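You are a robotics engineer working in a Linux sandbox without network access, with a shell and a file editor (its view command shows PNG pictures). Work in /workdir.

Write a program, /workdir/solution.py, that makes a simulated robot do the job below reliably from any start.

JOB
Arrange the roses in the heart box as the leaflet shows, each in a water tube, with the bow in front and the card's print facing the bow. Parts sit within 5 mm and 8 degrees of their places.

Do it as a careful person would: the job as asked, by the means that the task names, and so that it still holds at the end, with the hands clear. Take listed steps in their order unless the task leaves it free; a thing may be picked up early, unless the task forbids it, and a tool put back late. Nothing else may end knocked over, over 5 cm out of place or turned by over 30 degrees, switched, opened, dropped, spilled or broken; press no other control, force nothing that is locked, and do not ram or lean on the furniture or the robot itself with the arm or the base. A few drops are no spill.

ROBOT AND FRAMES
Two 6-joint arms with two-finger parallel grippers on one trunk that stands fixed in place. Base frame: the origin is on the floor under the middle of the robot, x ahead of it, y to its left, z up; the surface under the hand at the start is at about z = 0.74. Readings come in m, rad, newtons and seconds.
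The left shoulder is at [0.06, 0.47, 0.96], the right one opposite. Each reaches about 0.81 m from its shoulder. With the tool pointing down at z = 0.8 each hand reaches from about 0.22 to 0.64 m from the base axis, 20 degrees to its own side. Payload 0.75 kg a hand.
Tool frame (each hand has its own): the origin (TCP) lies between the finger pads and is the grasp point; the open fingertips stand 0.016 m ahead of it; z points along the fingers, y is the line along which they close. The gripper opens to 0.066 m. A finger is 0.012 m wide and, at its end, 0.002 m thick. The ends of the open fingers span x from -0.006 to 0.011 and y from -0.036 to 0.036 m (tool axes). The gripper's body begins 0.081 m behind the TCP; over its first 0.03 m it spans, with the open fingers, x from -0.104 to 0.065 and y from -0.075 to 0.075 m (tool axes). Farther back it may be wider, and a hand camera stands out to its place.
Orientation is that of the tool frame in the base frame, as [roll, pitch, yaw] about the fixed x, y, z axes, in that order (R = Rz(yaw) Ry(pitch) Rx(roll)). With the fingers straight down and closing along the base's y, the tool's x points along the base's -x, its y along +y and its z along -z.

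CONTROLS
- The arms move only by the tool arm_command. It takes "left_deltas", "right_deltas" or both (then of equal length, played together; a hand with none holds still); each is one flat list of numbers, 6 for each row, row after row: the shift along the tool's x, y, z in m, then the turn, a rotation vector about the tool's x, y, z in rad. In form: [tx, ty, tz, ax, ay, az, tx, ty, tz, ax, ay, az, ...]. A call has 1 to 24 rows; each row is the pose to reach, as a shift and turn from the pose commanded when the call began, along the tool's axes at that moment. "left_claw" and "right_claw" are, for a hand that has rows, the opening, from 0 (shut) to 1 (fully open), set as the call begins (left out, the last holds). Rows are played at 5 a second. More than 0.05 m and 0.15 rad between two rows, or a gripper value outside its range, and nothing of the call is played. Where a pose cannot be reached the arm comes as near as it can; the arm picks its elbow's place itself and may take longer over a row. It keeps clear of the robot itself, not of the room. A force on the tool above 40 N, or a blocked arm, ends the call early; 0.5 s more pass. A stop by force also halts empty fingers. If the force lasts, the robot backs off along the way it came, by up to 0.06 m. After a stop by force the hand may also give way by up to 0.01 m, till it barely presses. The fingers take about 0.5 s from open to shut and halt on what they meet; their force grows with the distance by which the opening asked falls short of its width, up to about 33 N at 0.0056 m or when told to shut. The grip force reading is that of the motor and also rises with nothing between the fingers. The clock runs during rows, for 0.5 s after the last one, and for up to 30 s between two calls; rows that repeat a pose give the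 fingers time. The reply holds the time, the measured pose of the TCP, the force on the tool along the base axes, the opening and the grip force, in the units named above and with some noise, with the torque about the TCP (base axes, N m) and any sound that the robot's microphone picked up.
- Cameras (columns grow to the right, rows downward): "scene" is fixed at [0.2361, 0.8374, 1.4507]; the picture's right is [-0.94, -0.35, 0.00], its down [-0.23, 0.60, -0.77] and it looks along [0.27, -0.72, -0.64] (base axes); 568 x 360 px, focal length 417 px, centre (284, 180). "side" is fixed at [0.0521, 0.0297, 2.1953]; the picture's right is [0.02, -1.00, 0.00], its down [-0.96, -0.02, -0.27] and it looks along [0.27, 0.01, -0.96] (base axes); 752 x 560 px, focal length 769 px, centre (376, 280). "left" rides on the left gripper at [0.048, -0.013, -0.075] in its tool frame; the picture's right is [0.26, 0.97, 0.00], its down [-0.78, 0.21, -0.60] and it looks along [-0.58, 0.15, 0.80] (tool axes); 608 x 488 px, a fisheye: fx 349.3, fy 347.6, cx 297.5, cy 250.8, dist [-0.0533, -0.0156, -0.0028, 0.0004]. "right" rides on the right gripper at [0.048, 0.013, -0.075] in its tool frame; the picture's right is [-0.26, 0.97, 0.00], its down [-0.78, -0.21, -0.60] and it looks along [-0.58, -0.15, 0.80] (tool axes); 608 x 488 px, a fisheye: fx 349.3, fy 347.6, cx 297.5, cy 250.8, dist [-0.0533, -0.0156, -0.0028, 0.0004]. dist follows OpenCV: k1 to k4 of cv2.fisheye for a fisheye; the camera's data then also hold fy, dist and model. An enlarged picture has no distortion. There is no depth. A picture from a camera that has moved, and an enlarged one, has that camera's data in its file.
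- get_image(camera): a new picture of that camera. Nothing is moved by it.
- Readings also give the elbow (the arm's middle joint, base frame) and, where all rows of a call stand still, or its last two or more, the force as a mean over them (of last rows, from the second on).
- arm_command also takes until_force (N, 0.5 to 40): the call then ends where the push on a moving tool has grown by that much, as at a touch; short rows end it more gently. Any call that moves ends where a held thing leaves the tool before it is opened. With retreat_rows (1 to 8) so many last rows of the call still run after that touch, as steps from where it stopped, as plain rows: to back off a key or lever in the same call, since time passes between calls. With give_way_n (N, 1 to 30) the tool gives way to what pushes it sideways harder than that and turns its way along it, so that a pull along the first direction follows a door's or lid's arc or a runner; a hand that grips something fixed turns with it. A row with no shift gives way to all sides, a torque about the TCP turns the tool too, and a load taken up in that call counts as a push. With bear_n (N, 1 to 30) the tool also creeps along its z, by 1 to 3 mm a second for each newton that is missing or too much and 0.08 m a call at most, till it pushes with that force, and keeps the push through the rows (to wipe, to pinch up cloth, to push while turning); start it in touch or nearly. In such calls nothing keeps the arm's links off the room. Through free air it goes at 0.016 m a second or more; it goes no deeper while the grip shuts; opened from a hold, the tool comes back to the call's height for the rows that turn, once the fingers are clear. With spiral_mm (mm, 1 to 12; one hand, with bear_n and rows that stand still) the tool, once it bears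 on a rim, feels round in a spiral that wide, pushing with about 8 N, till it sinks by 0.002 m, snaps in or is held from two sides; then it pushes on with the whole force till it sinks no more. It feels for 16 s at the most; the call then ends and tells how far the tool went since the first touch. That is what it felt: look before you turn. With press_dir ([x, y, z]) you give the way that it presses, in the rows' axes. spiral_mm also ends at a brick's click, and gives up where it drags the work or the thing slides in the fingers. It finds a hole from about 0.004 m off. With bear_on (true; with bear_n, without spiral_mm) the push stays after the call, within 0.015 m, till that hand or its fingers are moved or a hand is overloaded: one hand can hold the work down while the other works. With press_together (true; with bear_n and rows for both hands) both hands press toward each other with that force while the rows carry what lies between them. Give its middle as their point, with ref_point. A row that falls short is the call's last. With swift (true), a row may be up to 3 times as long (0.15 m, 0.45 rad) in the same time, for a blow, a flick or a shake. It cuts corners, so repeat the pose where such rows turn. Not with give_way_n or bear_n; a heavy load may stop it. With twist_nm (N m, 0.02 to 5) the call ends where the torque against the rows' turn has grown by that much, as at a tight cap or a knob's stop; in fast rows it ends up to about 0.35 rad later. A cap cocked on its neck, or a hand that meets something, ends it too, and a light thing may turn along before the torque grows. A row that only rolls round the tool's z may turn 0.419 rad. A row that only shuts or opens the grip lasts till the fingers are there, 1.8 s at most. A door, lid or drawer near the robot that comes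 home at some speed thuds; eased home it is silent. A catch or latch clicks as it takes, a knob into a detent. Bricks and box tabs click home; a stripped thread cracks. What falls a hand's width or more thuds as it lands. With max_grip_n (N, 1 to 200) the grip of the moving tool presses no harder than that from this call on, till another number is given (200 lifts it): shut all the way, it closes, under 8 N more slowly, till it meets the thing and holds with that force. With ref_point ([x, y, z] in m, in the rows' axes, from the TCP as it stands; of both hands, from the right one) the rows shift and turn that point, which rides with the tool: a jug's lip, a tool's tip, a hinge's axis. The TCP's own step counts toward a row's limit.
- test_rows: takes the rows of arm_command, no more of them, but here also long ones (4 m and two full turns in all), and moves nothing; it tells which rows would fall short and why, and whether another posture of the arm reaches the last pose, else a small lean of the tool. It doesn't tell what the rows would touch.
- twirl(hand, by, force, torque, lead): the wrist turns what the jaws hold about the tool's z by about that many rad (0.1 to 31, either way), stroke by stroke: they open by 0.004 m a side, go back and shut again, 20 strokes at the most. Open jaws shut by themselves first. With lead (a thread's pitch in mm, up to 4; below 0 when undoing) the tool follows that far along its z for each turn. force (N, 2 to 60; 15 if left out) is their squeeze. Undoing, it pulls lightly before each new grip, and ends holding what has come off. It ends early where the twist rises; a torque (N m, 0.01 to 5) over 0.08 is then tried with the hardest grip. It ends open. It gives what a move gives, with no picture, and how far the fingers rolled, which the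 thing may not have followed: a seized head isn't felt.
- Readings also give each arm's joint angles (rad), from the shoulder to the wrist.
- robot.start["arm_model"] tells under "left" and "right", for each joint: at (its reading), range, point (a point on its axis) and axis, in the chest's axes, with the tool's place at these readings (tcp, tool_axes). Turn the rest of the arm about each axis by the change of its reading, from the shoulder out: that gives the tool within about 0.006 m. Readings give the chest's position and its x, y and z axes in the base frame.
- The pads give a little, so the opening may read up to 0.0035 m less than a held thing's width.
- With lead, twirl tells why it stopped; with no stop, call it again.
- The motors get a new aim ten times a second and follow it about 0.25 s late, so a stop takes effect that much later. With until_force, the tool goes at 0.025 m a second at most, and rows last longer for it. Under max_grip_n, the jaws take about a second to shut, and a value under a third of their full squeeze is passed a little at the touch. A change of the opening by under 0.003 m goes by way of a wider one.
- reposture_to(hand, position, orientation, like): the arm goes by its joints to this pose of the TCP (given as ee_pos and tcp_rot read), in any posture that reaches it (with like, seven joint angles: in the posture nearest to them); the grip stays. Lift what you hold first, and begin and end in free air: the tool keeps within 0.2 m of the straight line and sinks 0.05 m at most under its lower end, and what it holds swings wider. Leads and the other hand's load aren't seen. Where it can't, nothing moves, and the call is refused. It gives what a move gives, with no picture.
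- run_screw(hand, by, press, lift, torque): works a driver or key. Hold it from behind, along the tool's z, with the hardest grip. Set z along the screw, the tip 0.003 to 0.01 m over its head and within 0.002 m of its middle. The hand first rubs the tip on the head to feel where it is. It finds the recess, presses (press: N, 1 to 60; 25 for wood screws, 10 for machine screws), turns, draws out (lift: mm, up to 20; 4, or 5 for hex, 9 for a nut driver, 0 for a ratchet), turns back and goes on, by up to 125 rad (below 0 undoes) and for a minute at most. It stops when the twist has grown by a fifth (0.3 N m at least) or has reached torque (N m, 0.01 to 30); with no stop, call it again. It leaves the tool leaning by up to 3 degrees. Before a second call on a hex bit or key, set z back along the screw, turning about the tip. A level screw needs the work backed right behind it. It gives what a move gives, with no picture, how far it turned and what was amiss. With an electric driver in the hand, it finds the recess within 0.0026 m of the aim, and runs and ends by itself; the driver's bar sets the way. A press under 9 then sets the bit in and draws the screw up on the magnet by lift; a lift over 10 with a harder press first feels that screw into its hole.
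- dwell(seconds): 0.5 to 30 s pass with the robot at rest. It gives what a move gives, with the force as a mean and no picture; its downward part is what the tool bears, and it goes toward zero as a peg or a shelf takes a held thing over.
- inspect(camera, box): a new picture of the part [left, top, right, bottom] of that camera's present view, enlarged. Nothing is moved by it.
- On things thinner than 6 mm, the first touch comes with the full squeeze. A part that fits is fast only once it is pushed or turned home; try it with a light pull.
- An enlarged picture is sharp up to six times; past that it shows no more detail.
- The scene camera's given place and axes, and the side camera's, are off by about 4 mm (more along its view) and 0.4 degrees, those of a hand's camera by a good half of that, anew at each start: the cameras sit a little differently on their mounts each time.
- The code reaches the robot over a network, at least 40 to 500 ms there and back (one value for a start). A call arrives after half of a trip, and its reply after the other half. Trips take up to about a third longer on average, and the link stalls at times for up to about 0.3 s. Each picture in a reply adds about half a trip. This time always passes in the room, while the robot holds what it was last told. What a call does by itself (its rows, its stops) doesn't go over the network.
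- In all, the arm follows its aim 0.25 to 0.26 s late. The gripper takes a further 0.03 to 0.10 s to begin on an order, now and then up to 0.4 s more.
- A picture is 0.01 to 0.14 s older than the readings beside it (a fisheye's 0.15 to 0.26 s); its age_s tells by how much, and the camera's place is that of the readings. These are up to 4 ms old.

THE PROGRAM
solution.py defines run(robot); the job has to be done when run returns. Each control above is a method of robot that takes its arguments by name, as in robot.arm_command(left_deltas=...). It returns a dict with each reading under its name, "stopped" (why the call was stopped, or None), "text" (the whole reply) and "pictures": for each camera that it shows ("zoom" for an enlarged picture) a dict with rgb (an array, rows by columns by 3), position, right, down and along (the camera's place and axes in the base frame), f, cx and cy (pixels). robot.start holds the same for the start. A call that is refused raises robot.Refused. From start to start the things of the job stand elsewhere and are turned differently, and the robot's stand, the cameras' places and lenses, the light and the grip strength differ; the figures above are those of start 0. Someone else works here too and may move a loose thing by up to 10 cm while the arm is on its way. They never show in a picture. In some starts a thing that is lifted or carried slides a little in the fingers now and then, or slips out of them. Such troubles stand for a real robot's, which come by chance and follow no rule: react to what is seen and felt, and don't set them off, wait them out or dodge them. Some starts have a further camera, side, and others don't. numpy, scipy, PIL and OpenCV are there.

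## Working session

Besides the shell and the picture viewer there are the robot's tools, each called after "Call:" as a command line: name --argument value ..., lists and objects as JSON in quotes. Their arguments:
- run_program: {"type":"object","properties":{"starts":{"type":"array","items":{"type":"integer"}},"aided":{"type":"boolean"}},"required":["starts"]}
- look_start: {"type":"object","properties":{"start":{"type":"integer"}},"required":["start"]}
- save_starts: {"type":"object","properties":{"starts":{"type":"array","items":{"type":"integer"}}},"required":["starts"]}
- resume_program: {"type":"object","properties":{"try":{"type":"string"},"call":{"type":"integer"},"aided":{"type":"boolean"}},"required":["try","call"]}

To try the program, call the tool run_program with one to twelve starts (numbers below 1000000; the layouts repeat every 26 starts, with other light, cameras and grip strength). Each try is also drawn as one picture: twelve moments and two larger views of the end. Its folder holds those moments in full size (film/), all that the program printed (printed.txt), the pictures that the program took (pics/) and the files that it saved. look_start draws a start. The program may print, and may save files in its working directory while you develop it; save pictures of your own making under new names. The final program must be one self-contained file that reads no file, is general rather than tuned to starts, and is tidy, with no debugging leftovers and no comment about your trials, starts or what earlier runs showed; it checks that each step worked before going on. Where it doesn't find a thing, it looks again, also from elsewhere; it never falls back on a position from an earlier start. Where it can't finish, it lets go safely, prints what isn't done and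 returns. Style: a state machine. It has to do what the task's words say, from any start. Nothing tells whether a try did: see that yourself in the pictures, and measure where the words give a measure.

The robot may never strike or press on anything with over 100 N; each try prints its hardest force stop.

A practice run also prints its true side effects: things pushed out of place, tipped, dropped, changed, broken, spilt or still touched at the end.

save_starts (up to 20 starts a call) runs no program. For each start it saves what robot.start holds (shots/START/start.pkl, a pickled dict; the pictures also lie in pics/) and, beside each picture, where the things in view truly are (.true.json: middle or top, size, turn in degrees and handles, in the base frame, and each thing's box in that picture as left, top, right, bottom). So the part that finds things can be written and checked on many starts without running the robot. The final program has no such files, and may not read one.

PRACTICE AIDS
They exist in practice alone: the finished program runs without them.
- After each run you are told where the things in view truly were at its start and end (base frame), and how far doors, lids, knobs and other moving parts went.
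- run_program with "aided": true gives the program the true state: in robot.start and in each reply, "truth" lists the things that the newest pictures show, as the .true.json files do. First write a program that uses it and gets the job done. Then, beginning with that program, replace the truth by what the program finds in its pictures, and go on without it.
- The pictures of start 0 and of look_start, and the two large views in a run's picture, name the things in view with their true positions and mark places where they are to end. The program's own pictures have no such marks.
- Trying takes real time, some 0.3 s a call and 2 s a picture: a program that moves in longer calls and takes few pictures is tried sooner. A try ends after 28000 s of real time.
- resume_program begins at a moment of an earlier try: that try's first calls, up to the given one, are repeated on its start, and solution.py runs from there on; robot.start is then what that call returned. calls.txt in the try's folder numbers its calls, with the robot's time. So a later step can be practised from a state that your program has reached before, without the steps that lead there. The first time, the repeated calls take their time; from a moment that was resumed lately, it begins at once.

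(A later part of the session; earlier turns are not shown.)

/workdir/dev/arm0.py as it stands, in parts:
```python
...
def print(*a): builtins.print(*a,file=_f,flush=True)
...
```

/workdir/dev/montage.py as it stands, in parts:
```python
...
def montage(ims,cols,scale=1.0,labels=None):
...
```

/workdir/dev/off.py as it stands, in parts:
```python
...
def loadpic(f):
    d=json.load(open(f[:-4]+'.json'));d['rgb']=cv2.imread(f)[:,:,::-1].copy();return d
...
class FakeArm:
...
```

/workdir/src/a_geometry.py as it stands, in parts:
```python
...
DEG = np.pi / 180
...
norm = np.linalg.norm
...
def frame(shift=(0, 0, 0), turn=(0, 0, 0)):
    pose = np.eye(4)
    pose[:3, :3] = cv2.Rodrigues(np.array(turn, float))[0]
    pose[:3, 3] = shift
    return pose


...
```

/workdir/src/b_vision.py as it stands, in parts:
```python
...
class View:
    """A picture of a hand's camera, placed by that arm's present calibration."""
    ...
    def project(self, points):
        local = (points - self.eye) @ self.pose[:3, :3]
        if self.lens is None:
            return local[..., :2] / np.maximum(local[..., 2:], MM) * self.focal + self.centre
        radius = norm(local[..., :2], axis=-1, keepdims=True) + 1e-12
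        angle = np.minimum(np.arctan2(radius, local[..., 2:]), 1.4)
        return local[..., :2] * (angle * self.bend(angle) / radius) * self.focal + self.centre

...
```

```bash
cd /workdir && cat dev/arm0.py dev/off.py dev/t6.py dev/montage.py; cat solution.py | tail -80
```

```text
UPPER, OFFSET, FORE, HAND = 0.3, 0.0595, 0.3, 0.1998
class Arm:
    def __init__(self, robot, name):
        self.robot, self.name = robot, name
        self.shoulder = np.add(robot.start["chest position"], robot.start["arm_model"][name]["point"][1])
        self.take(robot.start)
        self.command = self.read.copy()
        self.lag = np.array([[-3, -18, -9, -3, -5, -4], [3, 4, 9, 3, 4, 4]]) * 1e-3
        self.base, self.tip = np.eye(4), np.eye(4)
    def take(self, reply):
        self.read = frame(reply[self.name + "_ee_pos"], Rotation.from_euler("xyz", reply[self.name + "_tcp_rot"]).as_rotvec())
        self.gap = reply[self.name + "_finger_gap"]; self.force=reply[self.name+'_contact_force']
    @property
    def pose(self):
        return self.base @ self.read @ self.tip
    def joints(self, pose):
        wrist = pose[:3, 3] - HAND * pose[:3, 2] - self.shoulder
        upper, crook = np.hypot(UPPER, OFFSET), np.arctan2(OFFSET, UPPER)
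        bend = np.arccos(np.clip((wrist @ wrist - upper ** 2 - FORE ** 2) / (2 * upper * FORE), -1, 1))
        lift = np.arctan2(norm(wrist[:2]), wrist[2]) - np.arctan2(FORE * np.sin(bend), upper + FORE * np.cos(bend))
        arm = Rotation.from_euler("ZY", [heading(wrist), lift + bend])
        return np.r_[heading(wrist), lift - crook, bend + crook, (arm.inv() * Rotation.from_matrix(pose[:3, :3])).as_euler("ZYZ")]
    def forward(self, q):
        return (frame(self.shoulder, (0, 0, q[0])) @ frame(turn=(0, q[1], 0)) @ frame((OFFSET, 0, UPPER), (0, q[2], 0))
                @ frame((0, 0, FORE), (0, 0, q[3])) @ frame(turn=(0, q[4], 0)) @ frame((0, 0, HAND), (0, 0, q[5])))
    def line(self, start, end, speed, last):
        qa, qb = self.joints(start), self.joints(end)
        turn=max(abs(qb - qa)[3:].max(), norm(twist(inv(start) @ end)[3:]))
        count = max(norm((end - start)[:3, 3]) / (0.2 * speed), turn / 0.12, 0.01)
        parts = list(np.linspace(0, 1, int(np.ceil(count)) + 1)[1:])
        span=max(norm((end - start)[:3, 3]),turn*.2)
        if last and span/len(parts)>8*MM: parts.insert(-1,1-3*MM/span)
        for t in parts:
            pose = self.forward(qa + t * (qb - qa))
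            pose = frame(turn=swing(pose[:3, 2], (start + t * (end - start))[:3, 2])) @ pose
            pose[:3, 3] = (start + t * (end - start))[:3, 3]
            yield pose
    def play(self, poses, claw=None, **options):
        if claw is not None: options[self.name + "_claw"] = claw
        fine=[];prev=self.command
        for pose in poses:
            v=twist(inv(prev)@pose);n=int(max(norm(v[:3])/.048,norm(v[3:])/.145))+1
            fine+=[prev@frame(v[:3]*k/n,v[3:]*k/n) for k in range(1,n+1)];prev=pose
        poses=fine
        for i in range(0,len(poses),24):
            rows = np.array([twist(inv(self.command) @ pose) for pose in poses[i:i+24]])
            reply = self.robot.arm_command(**{self.name + "_deltas": rows.ravel().tolist()}, **options)
            self.take(reply); self.command = poses[i:i+24][-1]
            if reply['stopped']:
                print('STOP',reply['stopped']);self.command=self.read.copy();break
        return reply
    def move(self, *targets, speed=0.2, claw=None, free=True, **options):
        path = [self.read]
        for i,target in enumerate(targets):
            path += list(self.line(path[-1], inv(self.base) @ target @ inv(self.tip), speed, i==len(targets)-1))
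        q = [self.joints(pose) for pose in path]
        aim = self.joints(self.command); rest=q[0].copy(); way = np.zeros(6); poses = []; turned=rest.copy()
        for goal in q[1:]:
            step = goal - rest
            moves = (abs(step) > 1e-3)|(step*way>0)
            turned=np.where(moves&(np.sign(step)!=way),rest,turned)
            way = np.where(moves, np.sign(step), way); rest=np.where(moves,goal,rest)
            aim = np.where(moves, goal + np.where(way > 0, self.lag[1], self.lag[0]), aim)
            poses.append(self.forward(aim))
        reply=self.play(poses, claw, **options)
        now=self.joints(self.read);lag=aim-now
        self.dbg=(way,lag,now-q[-1])
        if free and not reply['stopped']:
            for j in np.flatnonzero(way):
                side=int(way[j]>0);miss=np.clip(lag[j]-self.lag[side,j],-.01,.01)
                self.lag[side,j]+=.6*miss;self.lag[1-side,j]+=.15*miss
        return reply
    def err(self,T): return np.r_[(self.pose-T)[:3,3]*1e3,twist(self.pose@inv(T))[3:]/DEG].round(1)
    def settle(self,T,tol=1*MM,n=3):
        for _ in range(n):
            if norm((self.pose-T)[:3,3])<tol:break
            self.move(T,speed=.03)
    def grip(self,claw,rows=3,**o): return self.play([self.command]*rows,claw,**o)
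np.set_printoptions(suppress=True,linewidth=150)
import builtins
_f=open('log.txt','w')
def print(*a): builtins.print(*a,file=_f,flush=True)
def mount(robot,a):
    d=robot.start['pictures'][a.name];C=np.eye(4);C[:3,:3]=np.array([d['right'],d['down'],d['along']]).T;C[:3,3]=d['position']
    return inv(a.read)@C
def zoom(robot,a,P,rad):
    p=carry(inv(a.pose@a.X),P);r=norm(p[:2]);t=np.arctan2(r,p[2]);u=p[:2]/r*t*(1-.0533*t*t)*349+[297,251];w=rad/norm(p)*349
    b=np.clip([u[0]-w,u[1]-w,u[0]+w,u[1]+w],0,[608,488,608,488])
    return robot.inspect(camera=a.name,box=[int(x) for x in b])
def aimcam(a,P,yaw,tilt,dist,off=0):
    T=tool_pose((0,0,0),yaw*DEG,tilt*DEG);C=T@a.X;d=C[:3,:3]@unit(np.array([0,off,1.]));return shifted(T,np.array(P)-d*dist-C[:3,3])
import json,glob,pickle,sys,os
sys.path.insert(0,'/workdir/dev')
from montage import montage
for _f in sorted(glob.glob('/workdir/src/*.py')): exec(compile(open(_f).read(),_f,'exec'))
np.set_printoptions(suppress=True,linewidth=170,precision=2)
def loadpic(f):
    d=json.load(open(f[:-4]+'.json'));d['rgb']=cv2.imread(f)[:,:,::-1].copy();return d
def readpose(r,h): return frame(r[h+'_ee_pos'],Rotation.from_euler('xyz',r[h+'_tcp_rot']).as_rotvec())
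class FakeArm:
    def __init__(s,start,name):
        st=pickle.load(open(f'/workdir/shots/{start}/start.pkl','rb'));s.name=name
        s.given_mount=inv(readpose(st,name))@camera_pose(st['pictures'][name]);s.mount=s.given_mount.copy();s.gap=.066;s.gains=np.ones(3);s.knows_fingers=False;s.B=np.eye(4);s.E=np.eye(4)
    def corrected(s,r): return s.B@r@s.E
def draw(view,edges,pose,k=2,img=None,col=(0,255,255),gamma=.7):
    if img is None: img=cv2.resize((255*(view.raw[:,:,::-1]/255)**gamma).astype(np.uint8),None,fx=k,fy=k,interpolation=cv2.INTER_CUBIC)
    for e in edges:
        if hasattr(e,'view') and e.view is not view: continue
        P=e.points if hasattr(e,'points') else e
        for u in view.project(carry(pose,P)):
            if abs(u).max()<5e3: cv2.circle(img,tuple(int(x) for x in ((u+.5)*k-.5)*8),8 if k>1 else 6,col,-1,cv2.LINE_AA,3)
    return img
def crop(img,view,P,k,pad=20,size=None):
    u=view.project(P);a=np.clip(u.min(0)-pad,0,view.size-10);b=np.clip(u.max(0)+pad,a+5,view.size)
    c=img[int(a[1]*k):int(b[1]*k),int(a[0]*k):int(b[0]*k)]
    if size: f=size/max(c.shape[:2]);c=cv2.resize(c,None,fx=f,fy=f,interpolation=cv2.INTER_AREA if f<1 else cv2.INTER_CUBIC)
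    return c
def vv(T): return twist(T)*np.r_[[1e3]*3,[1/DEG]*3]
from off import *
import off
v=View(FakeArm(0,'left'),loadpic('runs/003_start0/pics/006_zoom.png'));v.clear=np.ones(v.raw.shape[:2],np.float32)
c=v.onz=None
G=flat(*v.on_level([346,164],.78)[:2],12.55*DEG)
def ls(build,x0,reach,n=4):
    x=np.array(x0,float)
    for it in range(n):
        ms=[]
        for e,pose in build(x):
            idx=np.arange(len(e.points));u=e.view.project(carry(pose,e.points));keep=np.all((u>3)&(u<e.view.size-4),1)
            e2,f,w=match_edges(e,pose,reach/(it+1),False);ms.append((keep,e2.normals,f,w))
        r=least_squares(lambda y:np.concatenate([np.sum((e.view.project(carry(p,e.points[k]))-f)*N,1)*w for (e,p),(k,N,f,w) in zip(build(y),ms)]+[(y-x0)*.1]),x,loss='cauchy',f_scale=.5);x=r.x
    print('res',np.median(abs(r.fun)));return x
def hb(x):
    P=G@frame((x[0]*MM,x[1]*MM,0),(0,0,x[2]*DEG));out=[]
    for s in SOCKETS: out.append((loop_edges(v,-v.light,P,circle(x[3]*MM,.0385,s)),P))
    a=np.linspace(25,130,30)*DEG;lob=np.c_[x[4]+x[6]*np.cos(a),x[5]+x[6]*np.sin(a),0*a+3]*MM
    tip=np.array([x[4]-x[5]-x[6]*2**.5,0,3])*MM;e=np.array([x[4]-x[6]*.7071,x[5]+x[6]*.7071,3])*MM
    h=np.vstack([lob,np.linspace(e,tip,22)[:-1]]);out.append((loop_edges(v,v.light,P,np.vstack([h,h[::-1]*[1,-1,1]])),P));return out
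if __name__=='__main__':
  print(ls(hb,[0,0,0,8,-1.1,46.2,65.3],4*MM))
  for name,fs,o0 in (('left',('050','052','054'),(1,-1,1)),('right',('057','059','061'),(1,0,1))):
    a=FakeArm(0,name);vs=[]
    for f,g in zip(fs,(0,.033,.066)):
        a.gap=g;vs.append(View(a,loadpic(f'runs/005_start0/pics/{f}_{name}.png')))
    sg=1 if name=='left' else -1
    def tri(us,side):
        return least_squares(lambda p:np.concatenate([w.project(carry(w.tool,p*MM+[0,side*w.gap/2,0]))-u for w,u in zip(vs,us) if u]),[0,0,0]).x
    if name=='left':
        for us,side in (([(317,176),(365,190),(419,205)],1),([None,(355,217),(404,230)],1),([None,(374,470),(432,465)],1),([(445,283),(528,303),None],1),([(313,175),(252,161),(196,150)],-1),([(194,219),(140,199),None],-1),([(140,212),(18,187),None],-1),([None,(404,470),(449,463)],1)): print(tri(us,side))
    def fb(x):
        out=[]
        for w in vs:
            P=w.tool@frame(x[:3]*MM)
            for s in (1,-1):
                def pt(X,Y,h): return np.array([X,s*(w.gap*500+Y),16-h])*MM
                w0,s1,t0,s2,u=x[3:8]
                out.append((line_edges(w,w.colour,P,pt(w0+s2*.03,t0+u*.03,3),pt(w0+s2*.35,t0+u*.35,35),20),P))
                if w.gap:
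                    out.append((line_edges(w,w.colour,P,pt(-w0-s1*.04,0,4),pt(-w0-s1*.55,0,55),25),P))
                    out.append((line_edges(w,w.colour,P,pt(w0+s1*.06,0,6),pt(w0+s1*.35,0,35),15),P))
                    out.append((line_edges(w,w.colour,P,pt(-3,0,0),pt(3,0,0),8),P))
        return out
    x=ls(fb,[*o0,5,25,1.5,25,40],3*MM,6);print(name,x,vv(a.given_mount))
    ims=[]
    for w in vs:
        E=[(e,p) for e,p in fb(x) if e.view is w];im=draw(w,[e for e,p in E],E[0][1],1)
        m=w.cover(carry(E[0][1],s) for s in finger_solids(w.gap));cv2.drawContours(im,cv2.findContours(m,0,1)[0],-1,(0,0,255));ims.append(im)
    if name=='left':cv2.imwrite('out/a.png',montage(ims,3))
import sys,cv2,numpy as np
def montage(ims,cols,scale=1.0,labels=None):
    ims=[cv2.imread(i) if isinstance(i,str) else i for i in ims]
    ims=[cv2.resize(i,None,fx=scale,fy=scale,interpolation=cv2.INTER_AREA if scale<1 else cv2.INTER_CUBIC) for i in ims]
    h=max(i.shape[0] for i in ims);w=max(i.shape[1] for i in ims)
    rows=(len(ims)+cols-1)//cols
    M=np.zeros((rows*h,cols*w,3),np.uint8)
    for k,i in enumerate(ims):
        if i.ndim==2:i=cv2.cvtColor(i,cv2.COLOR_GRAY2BGR)
        i=i.copy()
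        if labels: cv2.putText(i,str(labels[k]),(4,16),0,0.55,(0,255,255),2)
        M[k//cols*h:k//cols*h+i.shape[0],k%cols*w:k%cols*w+i.shape[1]]=i
    return M
if __name__=='__main__':
    out,cols,scale=sys.argv[1],int(sys.argv[2]),float(sys.argv[3])
    fs=sys.argv[4:]
    cv2.imwrite(out,montage(fs,cols,scale,[f.split('/')[-1][:-4] if 'shots' not in f else f.split('/')[1] for f in fs]))
            yield pose
    def play(self, poses, claw=None, **options):
        if claw is not None: options[self.name + "_claw"] = claw
        fine=[];prev=self.command
        for pose in poses:
            v=twist(inv(prev)@pose);n=int(max(norm(v[:3])/.048,norm(v[3:])/.145))+1
            fine+=[prev@frame(v[:3]*k/n,v[3:]*k/n) for k in range(1,n+1)];prev=pose
        poses=fine
        for i in range(0,len(poses),24):
            rows = np.array([twist(inv(self.command) @ pose) for pose in poses[i:i+24]])
            reply = self.robot.arm_command(**{self.name + "_deltas": rows.ravel().tolist()}, **options)
            self.take(reply); self.command = poses[i:i+24][-1]
            if reply['stopped']:
                print('STOP',reply['stopped']);self.command=self.read.copy();break
        return reply
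    def move(self, *targets, speed=0.2, claw=None, free=True, **options):
        path = [self.read]
        for i,target in enumerate(targets):
            path += list(self.line(path[-1], inv(self.base) @ target @ inv(self.tip), speed, i==len(targets)-1))
        q = [self.joints(pose) for pose in path]
        aim = self.joints(self.command); rest=q[0].copy(); way = np.zeros(6); poses = []; turned=rest.copy()
        for goal in q[1:]:
            step = goal - rest
            moves = (abs(step) > 1e-3)|(step*way>0)
            turned=np.where(moves&(np.sign(step)!=way),rest,turned)
            way = np.where(moves, np.sign(step), way); rest=np.where(moves,goal,rest)
            aim = np.where(moves, goal + np.where(way > 0, self.lag[1], self.lag[0]), aim)
            poses.append(self.forward(aim))
        reply=self.play(poses, claw, **options)
        now=self.joints(self.read);lag=aim-now
        self.dbg=(way,lag,now-q[-1])
        if free and not reply['stopped']:
            for j in np.flatnonzero(way):
                side=int(way[j]>0);miss=np.clip(lag[j]-self.lag[side,j],-.01,.01)
                self.lag[side,j]+=.6*miss;self.lag[1-side,j]+=.15*miss
        return reply
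    def err(self,T): return np.r_[(self.pose-T)[:3,3]*1e3,twist(self.pose@inv(T))[3:]/DEG].round(1)
    def settle(self,T,tol=1*MM,n=3):
        for _ in range(n):
            if norm((self.pose-T)[:3,3])<tol:break
            self.move(T,speed=.03)
    def grip(self,claw,rows=3,**o): return self.play([self.command]*rows,claw,**o)
np.set_printoptions(suppress=True,linewidth=150)
import builtins
_f=open('log.txt','w')
def print(*a): builtins.print(*a,file=_f,flush=True)
def mount(robot,a):
    d=robot.start['pictures'][a.name];C=np.eye(4);C[:3,:3]=np.array([d['right'],d['down'],d['along']]).T;C[:3,3]=d['position']
    return inv(a.read)@C
def zoom(robot,a,P,rad):
    p=carry(inv(a.pose@a.X),P);r=norm(p[:2]);t=np.arctan2(r,p[2]);u=p[:2]/r*t*(1-.0533*t*t)*349+[297,251];w=rad/norm(p)*349
    b=np.clip([u[0]-w,u[1]-w,u[0]+w,u[1]+w],0,[608,488,608,488])
    return robot.inspect(camera=a.name,box=[int(x) for x in b])
def aimcam(a,P,yaw,tilt,dist,off=0):
    T=tool_pose((0,0,0),yaw*DEG,tilt*DEG);C=T@a.X;d=C[:3,:3]@unit(np.array([0,off,1.]));return shifted(T,np.array(P)-d*dist-C[:3,3])
import json
def run(robot):
    L=Arm(robot,'left');R=Arm(robot,'right');tr=robot.start['truth'];json.dump(tr,open('truth.json','w'));tags=[]
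    for a in (L,R): a.X=mount(robot,a)
    def fit(a,T):
        for _ in range(40):
            w=T[:3,3]-HAND*T[:3,2]-a.shoulder
            if norm(w)<.59:break
            T=frame(T[:3,3])@frame(turn=unit(np.cross(w,UP))*2*DEG)@frame(-T[:3,3])@T
        return T
    def shot(a,T,tag):
        a.move(fit(a,T));robot.get_image(camera=a.name);tags.append(tag);json.dump(tags,open('tags.json','w'))
    R.move(at_height(R.pose,1.03),tool_pose((.3,-.35,1.03)));L.move(at_height(L.pose,1.03))
    for p,yaw in (((.33,.42,1.05),0),((.28,.25,1.05),0),((.24,.08,1.05),0),((.40,.12,1.05),-20)): shot(L,tool_pose(p,yaw*DEG),'survey')
    B,I=[np.array(t['centre']) for t in tr[:2]];tu=np.array([t['centre'] for t in tr if 'water' in t['name']]);K=(tu[3]+tu[4])/2+[0,0,.038]
    shot(L,aimcam(L,B,-30,0,.33,-.15),'box')
    for yaw,tilt,d,off in ((0,0,.26,-.25),(-60,10,.19,-.2),(50,-10,.19,-.2),(0,15,.19,-.2)): shot(L,aimcam(L,I,yaw,tilt,d,off),'insert')
    L.move(at_height(L.pose,1.0))
    for yaw,tilt,d,off in ((0,0,.24,-.3),(-90,10,.17,-.25),(-45,-10,.17,-.25),(0,15,.17,-.25)): shot(L,aimcam(L,K,yaw,tilt,d,off),'tubes')
    L.move(at_height(L.pose,1.03),tool_pose((.33,.42,1.03)))
    for p,yaw in (((.28,-.3,1.05),0),((.24,-.12,1.05),0)): shot(R,tool_pose(p,yaw*DEG),'survey')
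    for yaw,tilt,d,off in ((0,0,.24,-.3),(90,10,.17,-.25),(45,-10,.17,-.25),(30,20,.17,-.25)): shot(R,aimcam(R,K,yaw,tilt,d,off),'tubes')
    R.move(fit(R,at_height(R.pose,1.0)))
    ro=[np.array(t['centre'])+[0,0,.055] for t in tr if 'rose' in t['name']]
    for i,yaw,tilt,d,off in ((0,20,0,.26,-.2),(0,60,0,.22,-.25),(3,20,10,.13,-.2),(2,20,15,.13,-.2)): shot(R,aimcam(R,ro[i],yaw,tilt,d,off),'roses')
```

View /workdir/start0/pics/000_scene.png

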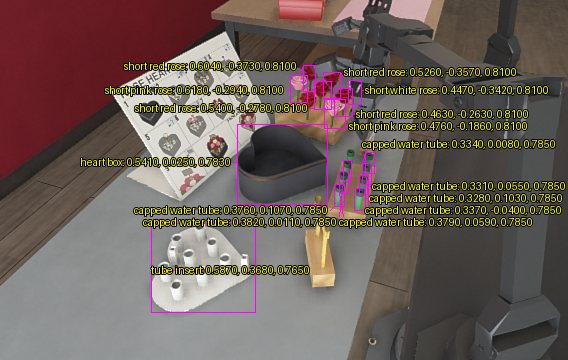

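View /workdir/start0/pics/000_side.png

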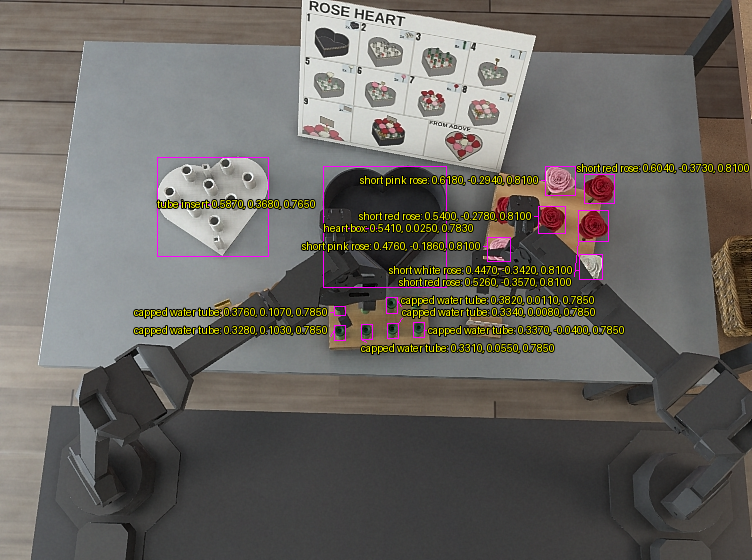

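View /workdir/out/b.png

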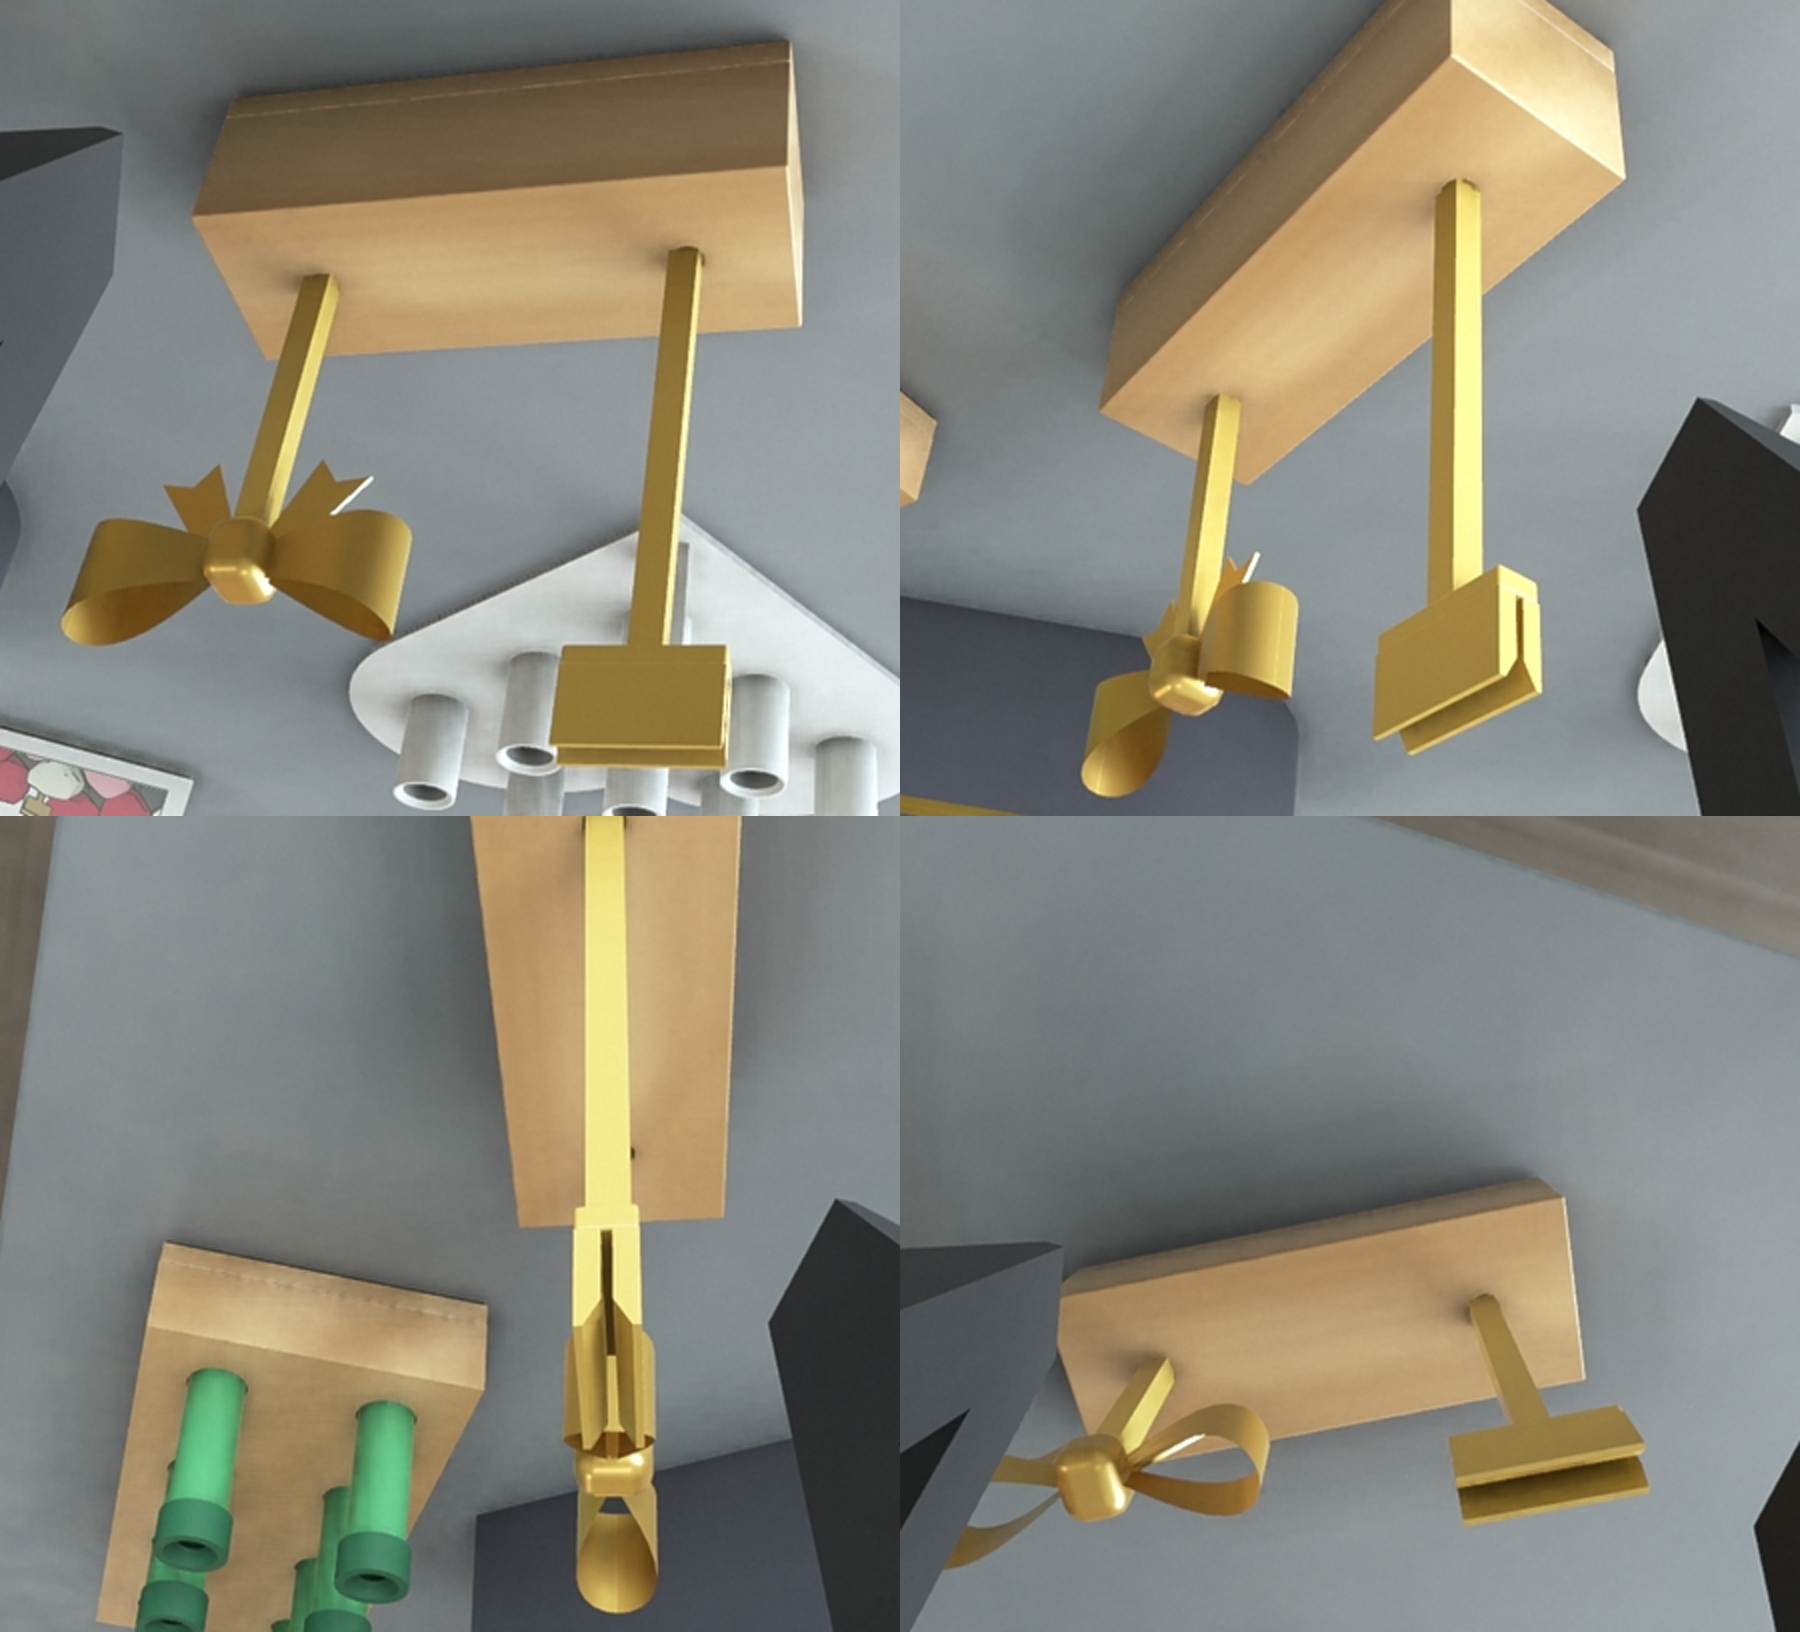

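```bash
cd /workdir && python3 -c "
import json
for t in json.load(open('shots/0/pics/000_side.true.json')) if True else []: print(t)
" 2>&1 | head -40; ls shots/0 shots/0/pics runs; python3 -c "
import pickle
s=pickle.load(open('/workdir/shots/0/start.pkl','rb'));print(s.keys());print(s['arm_model'])"
```

```text
time_s
things
runs:
003_start0
004_start0
005_start0
005_start1
005_start2
005_start3
006_start0
007_start0
008_start0
008_start10
008_start11
008_start12
008_start16
008_start19
008_start2
008_start8

shots/0:
pics
start.pkl

shots/0/pics:
000_left.json
000_left.png
000_left.true.json
000_right.json
000_right.png
000_right.true.json
000_scene.json
000_scene.png
000_scene.true.json
000_side.json
000_side.png
000_side.true.json
dict_keys(['stopped', 'text', 'time', 'left_ee_pos', 'left_tcp_rot', 'left_contact_force', 'left_ft_torque', 'left_finger_gap', 'left_finger_force', 'left_joint angles', 'left_elbow', 'right_ee_pos', 'right_tcp_rot', 'right_contact_force', 'right_ft_torque', 'right_finger_gap', 'right_finger_force', 'right_joint angles', 'right_elbow', 'chest position', 'chest axes', 'pictures', 'arm_model'])
{'left': {'at': [0.92869, 0.39305, 0.0, 1.24931, -0.00052, 1.51756, 0.92363], 'range': [[-3.05433, 3.05433], [-1.81514, 1.22173], [0.0, 0.0], [0.03491, 3.10669], [-3.05433, 3.05433], [-1.8326, 2.19911], [-3.05433, 3.05433]], 'point': [[0.06, 0.47, -0.048], [0.06, 0.47, 0.0], [0.06, 0.47, 0.0], [0.1617, 0.3339, 0.2543], [0.2812, 0.1742, 0.24], [0.3409, 0.0943, 0.2329], [0.3398, 0.0959, 0.1282]], 'axis': [[0.0, 0.0, -1.0], [0.8009, 0.5989, 0.0], [0.0, 0.0, 0.0], [0.8009, 0.5989, 0.0], [-0.5973, 0.7988, 0.0714], [0.8009, 0.5988, 0.0004], [0.0106, -0.0149, 0.9998]], 'slides': [False, False, False, False, False, False, False], 'tcp': [0.3389, 0.0973, 0.0332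], 'tool_axes': [[-0.9999, 0.0042, 0.0099], [0.0044, 0.9999, 0.0149], [-0.0098, 0.0149, -0.9998]]}, 'right': {'at': [0.74683, 0.28693, 0.0, 1.48964, -0.00105, 1.38003, 0.74316], 'range': [[-3.05433, 3.05433], [-1.81514, 1.22173], [0.0, 0.0], [0.03491, 3.10669], [-3.05433, 3.05433], [-1.8326, 2.19911], [-3.05433, 3.05433]], 'point': [[0.06, -0.47, -0.0481], [0.06, -0.47, 0.0], [0.06, -0.47, 0.0], [0.1642, -0.3735, 0.2709], [0.3079, -0.2405, 0.23], [0.3797, -0.174, 0.2096], [0.3787, -0.1752, 0.1048]], 'axis': [[0.0, 0.0, 1.0], [-0.6793, 0.7339, 0.0], [0.0, 0.0, 0.0], [-0.6793, 0.7339, 0.0], [0.7184, 0.665, -0.2044], [-0.6795, 0.7337, -0.0011], [-0.0103, -0.011, -0.9999]], 'slides': [False, False, False, False, False, False, False], 'tcp': [0.3778, -0.1762, 0.0098], 'tool_axes': [[-1.0, -0.003, 0.0095], [-0.0031, 0.9999, -0.011], [-0.0095, -0.011, -0.9999]]}}
```

```bash
cd /workdir && cat > dev/t10.py <<'E'
from off import *
a=FakeArm(0,'left');a.E=frame((-.002,0,0),np.array([.1,.35,-2.6])*DEG);a.B=frame((0,0,-.002))
V={k:View(a,loadpic(f'runs/006_start0/pics/{k}_zoom.png')) for k in ('003','007','010','014')}
org={'003':(20,0,0),'007':(150,900,0),'010':(150,0,816),'014':(50,900,816)}
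def px(k,u): o=org[k];return np.array([(u[0]-o[1]+.5)/2-.5+o[0],(u[1]-o[2]+.5)/2-.5+200])
def tri(name,**d):
    r=least_squares(lambda p:np.concatenate([V[k[1:]].project(p)-px(k[1:],u) for k,u in d.items()]),[.33,.28,.8]);print(name,(r.x-[0,0,.74])*1e3,r.fun.round(1));return r.x
A=tri('clip top near lowy',a003=(552,744),a007=(1375,739),a014=(1455,1483))
B=tri('clip top near highy',a003=(724,746),a007=(1516,675),a014=(1643,1450))
C=tri('clip top far lowy',a003=(558,764),a007=(1410,753),a014=(1462,1522))
D=tri('clip top far highy',a003=(727,766),a007=(1541,692),a014=(1648,1490))
print(norm(A-B),norm(C-D),norm(A-C),norm(B-D))
tri('clip bottom near highy',a003=(727,646),a007=(1500,566))
tri('clip bottom near lowy',a003=(563,647),a007=(1381,633))
tri('foot',a003=(686,255),a007=(1458,190),a014=(1483,1305))
tri('knot',a003=(241,580),a007=(1186,692),a014=(1093,1488),a010=(611,1485))
tri('bow foot',a003=(320,282),a007=(1222,400),a014=(1157,1368))
P=[tri('block top',a003=(192,215),a007=(1099,409),a014=(1057,1295)),tri('block top',a003=(786,165),a007=(1451,54),a014=(1563,1200)),tri('block top',a003=(802,326),a007=(1624,178),a014=(1584,1377)),tri('block top',a003=(266,359),a007=(1249,484),a010=(723,1217))]
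print([norm(P[i]-P[i-1]) for i in range(4)])
tri('block bottom',a003=(790,42),a014=(1535,1178))
for k,v in V.items(): print(k,v.eye,v.focal)
E
python3 dev/t10.py; python3 dev/montage.py out/a.png 4 0.8 runs/008_start{0,2,8,10,11,12,16,19}/pics/002_left.png runs/008_start{0,2,8,10}/pics/014_right.png
```

```text
clip top near lowy [358.   291.42 154.85] [ 0.2  3.8 -0.7 -3.7 -0.9  0.2]
clip top near highy [347.23 317.58 154.53] [ 0.8  4.2 -3.5 -4.9  0.5  2.8]
clip top far lowy [364.01 294.27 154.96] [ 1.1  3.3 -1.9 -3.5 -0.7  1.2]
clip top far highy [352.4  319.84 155.27] [ 0.5  4.2 -2.  -4.2 -0.3  1.3]
0.028289681785761415 0.0280900307957177 0.0066503415024270944 0.005691289989501416
clip bottom near highy [347.31 316.58 135.76] [-1.4  3.7 -0.3 -3.5]
clip bottom near lowy [359.88 291.26 134.63] [-0.8  2.3 -0.2 -2.3]
foot [354.28 306.88  39.23] [ 0.8  3.7 -2.5 -3.9 -1.2  1.6]
knot [387.82 234.24 119.55] [ 1.1  5.1 -0.6 -0.8 -3.6  2.1 -3.3 -5.6]
bow foot [388.28 233.7   38.9 ] [ 1.7  2.3 -2.2 -2.8 -1.6  1.2]
block top [376.21 206.85  40.64] [ 4.7  3.3 -2.2 -4.  -5.6  0.5]
block top [326.19 317.61  38.91] [ 0.   4.2 -1.3 -3.8 -1.9  0.2]
block top [364.62 336.25  40.47] [-0.2  3.9 -1.9 -3.8 -0.5  1.2]
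block top [422.13 222.27  36.89] [-1.4  3.3 -1.3 -1.5 -0.3 -2.1]
[np.float64(0.04858601568394665), np.float64(0.12154040145251008), np.float64(0.04273859380203208), np.float64(0.12771944857698395)]
block bottom [325.88 317.72  -1.66] [ 0.2  0.1 -0.2 -0. ]
003 [0.15 0.25 1.  ] [714. 714.]
007 [0.18 0.38 1.  ] [701.1 701.1]
010 [0.29 0.46 1.01] [775.9 775.9]
014 [0.3  0.26 1.05] [558.4 558.4][ WARN:0@0.014] global loadsave.cpp:275 findDecoder imread_('runs/008_start0/pics/002_left.png'): can't open/read file: check file path/integrity
[ WARN:0@0.014] global loadsave.cpp:275 findDecoder imread_('runs/008_start2/pics/002_left.png'): can't open/read file: check file path/integrity
[ WARN:0@0.014] global loadsave.cpp:275 findDecoder imread_('runs/008_start8/pics/002_left.png'): can't open/read file: check file path/integrity
[ WARN:0@0.014] global loadsave.cpp:275 findDecoder imread_('runs/008_start10/pics/002_left.png'): can't open/read file: check file path/integrity
[ WARN:0@0.015] global loadsave.cpp:275 findDecoder imread_('runs/008_start11/pics/002_left.png'): can't open/read file: check file path/integrity
[ WARN:0@0.015] global loadsave.cpp:275 findDecoder imread_('runs/008_start12/pics/002_left.png'): can't open/read file: check file path/integrity
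[ WARN:0@0.015] global loadsave.cpp:275 findDecoder imread_('runs/008_start16/pics/002_left.png'): can't open/read file: check file path/integrity
[ WARN:0@0.015] global loadsave.cpp:275 findDecoder imread_('runs/008_start19/pics/002_left.png'): can't open/read file: check file path/integrity
[ WARN:0@0.015] global loadsave.cpp:275 findDecoder imread_('runs/008_start0/pics/014_right.png'): can't open/read file: check file path/integrity
[ WARN:0@0.015] global loadsave.cpp:275 findDecoder imread_('runs/008_start2/pics/014_right.png'): can't open/read file: check file path/integrity
[ WARN:0@0.015] global loadsave.cpp:275 findDecoder imread_('runs/008_start8/pics/014_right.png'): can't open/read file: check file path/integrity
[ WARN:0@0.015] global loadsave.cpp:275 findDecoder imread_('runs/008_start10/pics/014_right.png'): can't open/read file: check file path/integrity
Traceback (most recent call last):
  File "/workdir/dev/montage.py", line 17, in <module>
    cv2.imwrite(out,montage(fs,cols,scale,[f.split('/')[-1][:-4] if 'shots' not in f else f.split('/')[1] for f in fs]))
                    ~~~~~~~^^^^^^^^^^^^^^^^^^^^^^^^^^^^^^^^^^^^^^^^^^^^^^^^^^^^^^^^^^^^^^^^^^^^^^^^^^^^^^^^^^^^^^^^^^^^
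  File "/workdir/dev/montage.py", line 4, in montage
    ims=[cv2.resize(i,None,fx=scale,fy=scale,interpolation=cv2.INTER_AREA if scale<1 else cv2.INTER_CUBIC) for i in ims]
         ~~~~~~~~~~^^^^^^^^^^^^^^^^^^^^^^^^^^^^^^^^^^^^^^^^^^^^^^^^^^^^^^^^^^^^^^^^^^^^^^^^^^^^^^^^^^^^^^^
cv2.error: OpenCV(4.12.0) /io/opencv/modules/imgproc/src/resize.cpp:4208: error: (-215:Assertion failed) !ssize.empty() in function 'resize'
```

View /workdir/out/a.png

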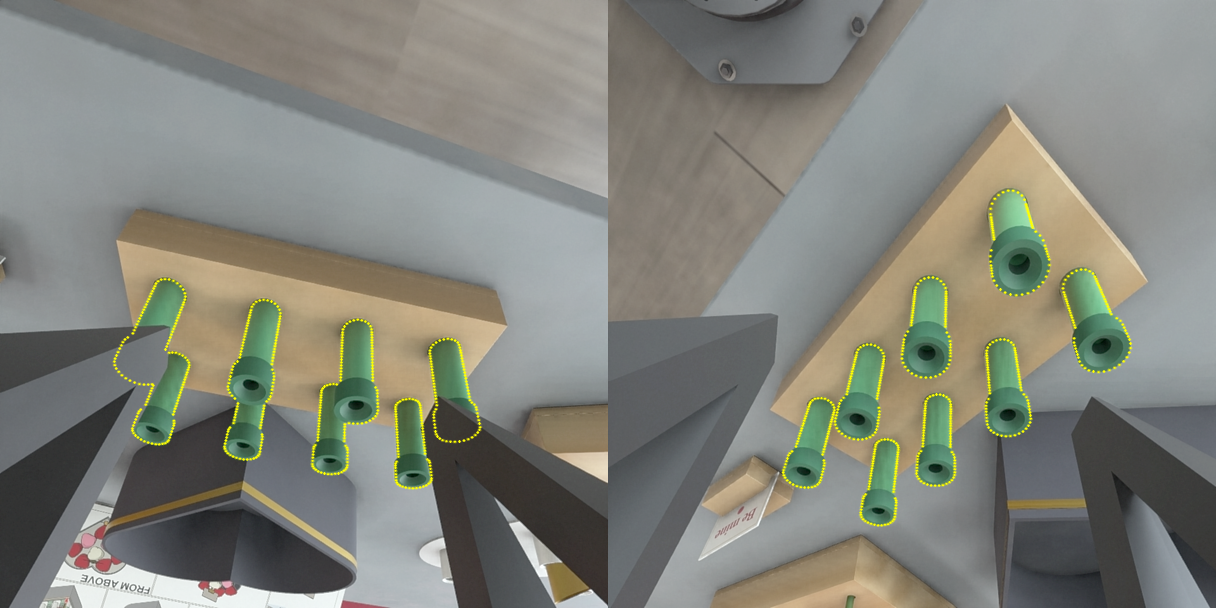

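```bash
cd /workdir
cat >> dev/off.py <<'E'
def dataset(start,run='008'):
    d=f'/workdir/runs/{run}_start{start}';tags=json.load(open(d+'/tags.json'));fs=[f for f in sorted(glob.glob(d+'/pics/*.png')) if '/000_' not in f]
    return [(t,f.split('_')[-1][:-4],f) for t,f in zip(tags,fs)],json.load(open(d+'/truth.json'))
S8=(0,2,8,10,11,12,16,19)
E
cat > dev/t11.py <<'E'
from off import *
ims=[dataset(s)[0][1][2] for s in S8]+[dataset(s)[0][13][2] for s in S8[1:5]]
cv2.imwrite('out/a.png',montage(ims,4,.8))
print(dataset(0)[1][:4])
E
python3 dev/t11.py
```

```text
[{'name': 'heart box', 'centre': [0.541, 0.025, 0.783], 'size': [0.233, 0.216, 0.086], 'yaw': -86.0, 'tilt': 0, 'foot_top_z': [0.74, 0.826]}, {'name': 'tube insert', 'centre': [0.587, 0.368, 0.765], 'size': [0.223, 0.204, 0.05], 'yaw': -77.0, 'tilt': 0, 'foot_top_z': [0.74, 0.79]}, {'name': 'capped water tube', 'centre': [0.328, 0.103, 0.785], 'size': [0.019, 0.019, 0.075], 'yaw': -86.0, 'tilt': 0, 'foot_top_z': [0.748, 0.823]}, {'name': 'short red rose', 'centre': [0.54, -0.278, 0.81], 'size': [0.052, 0.052, 0.123], 'yaw': -101.0, 'tilt': 1, 'foot_top_z': [0.748, 0.872]}]
```

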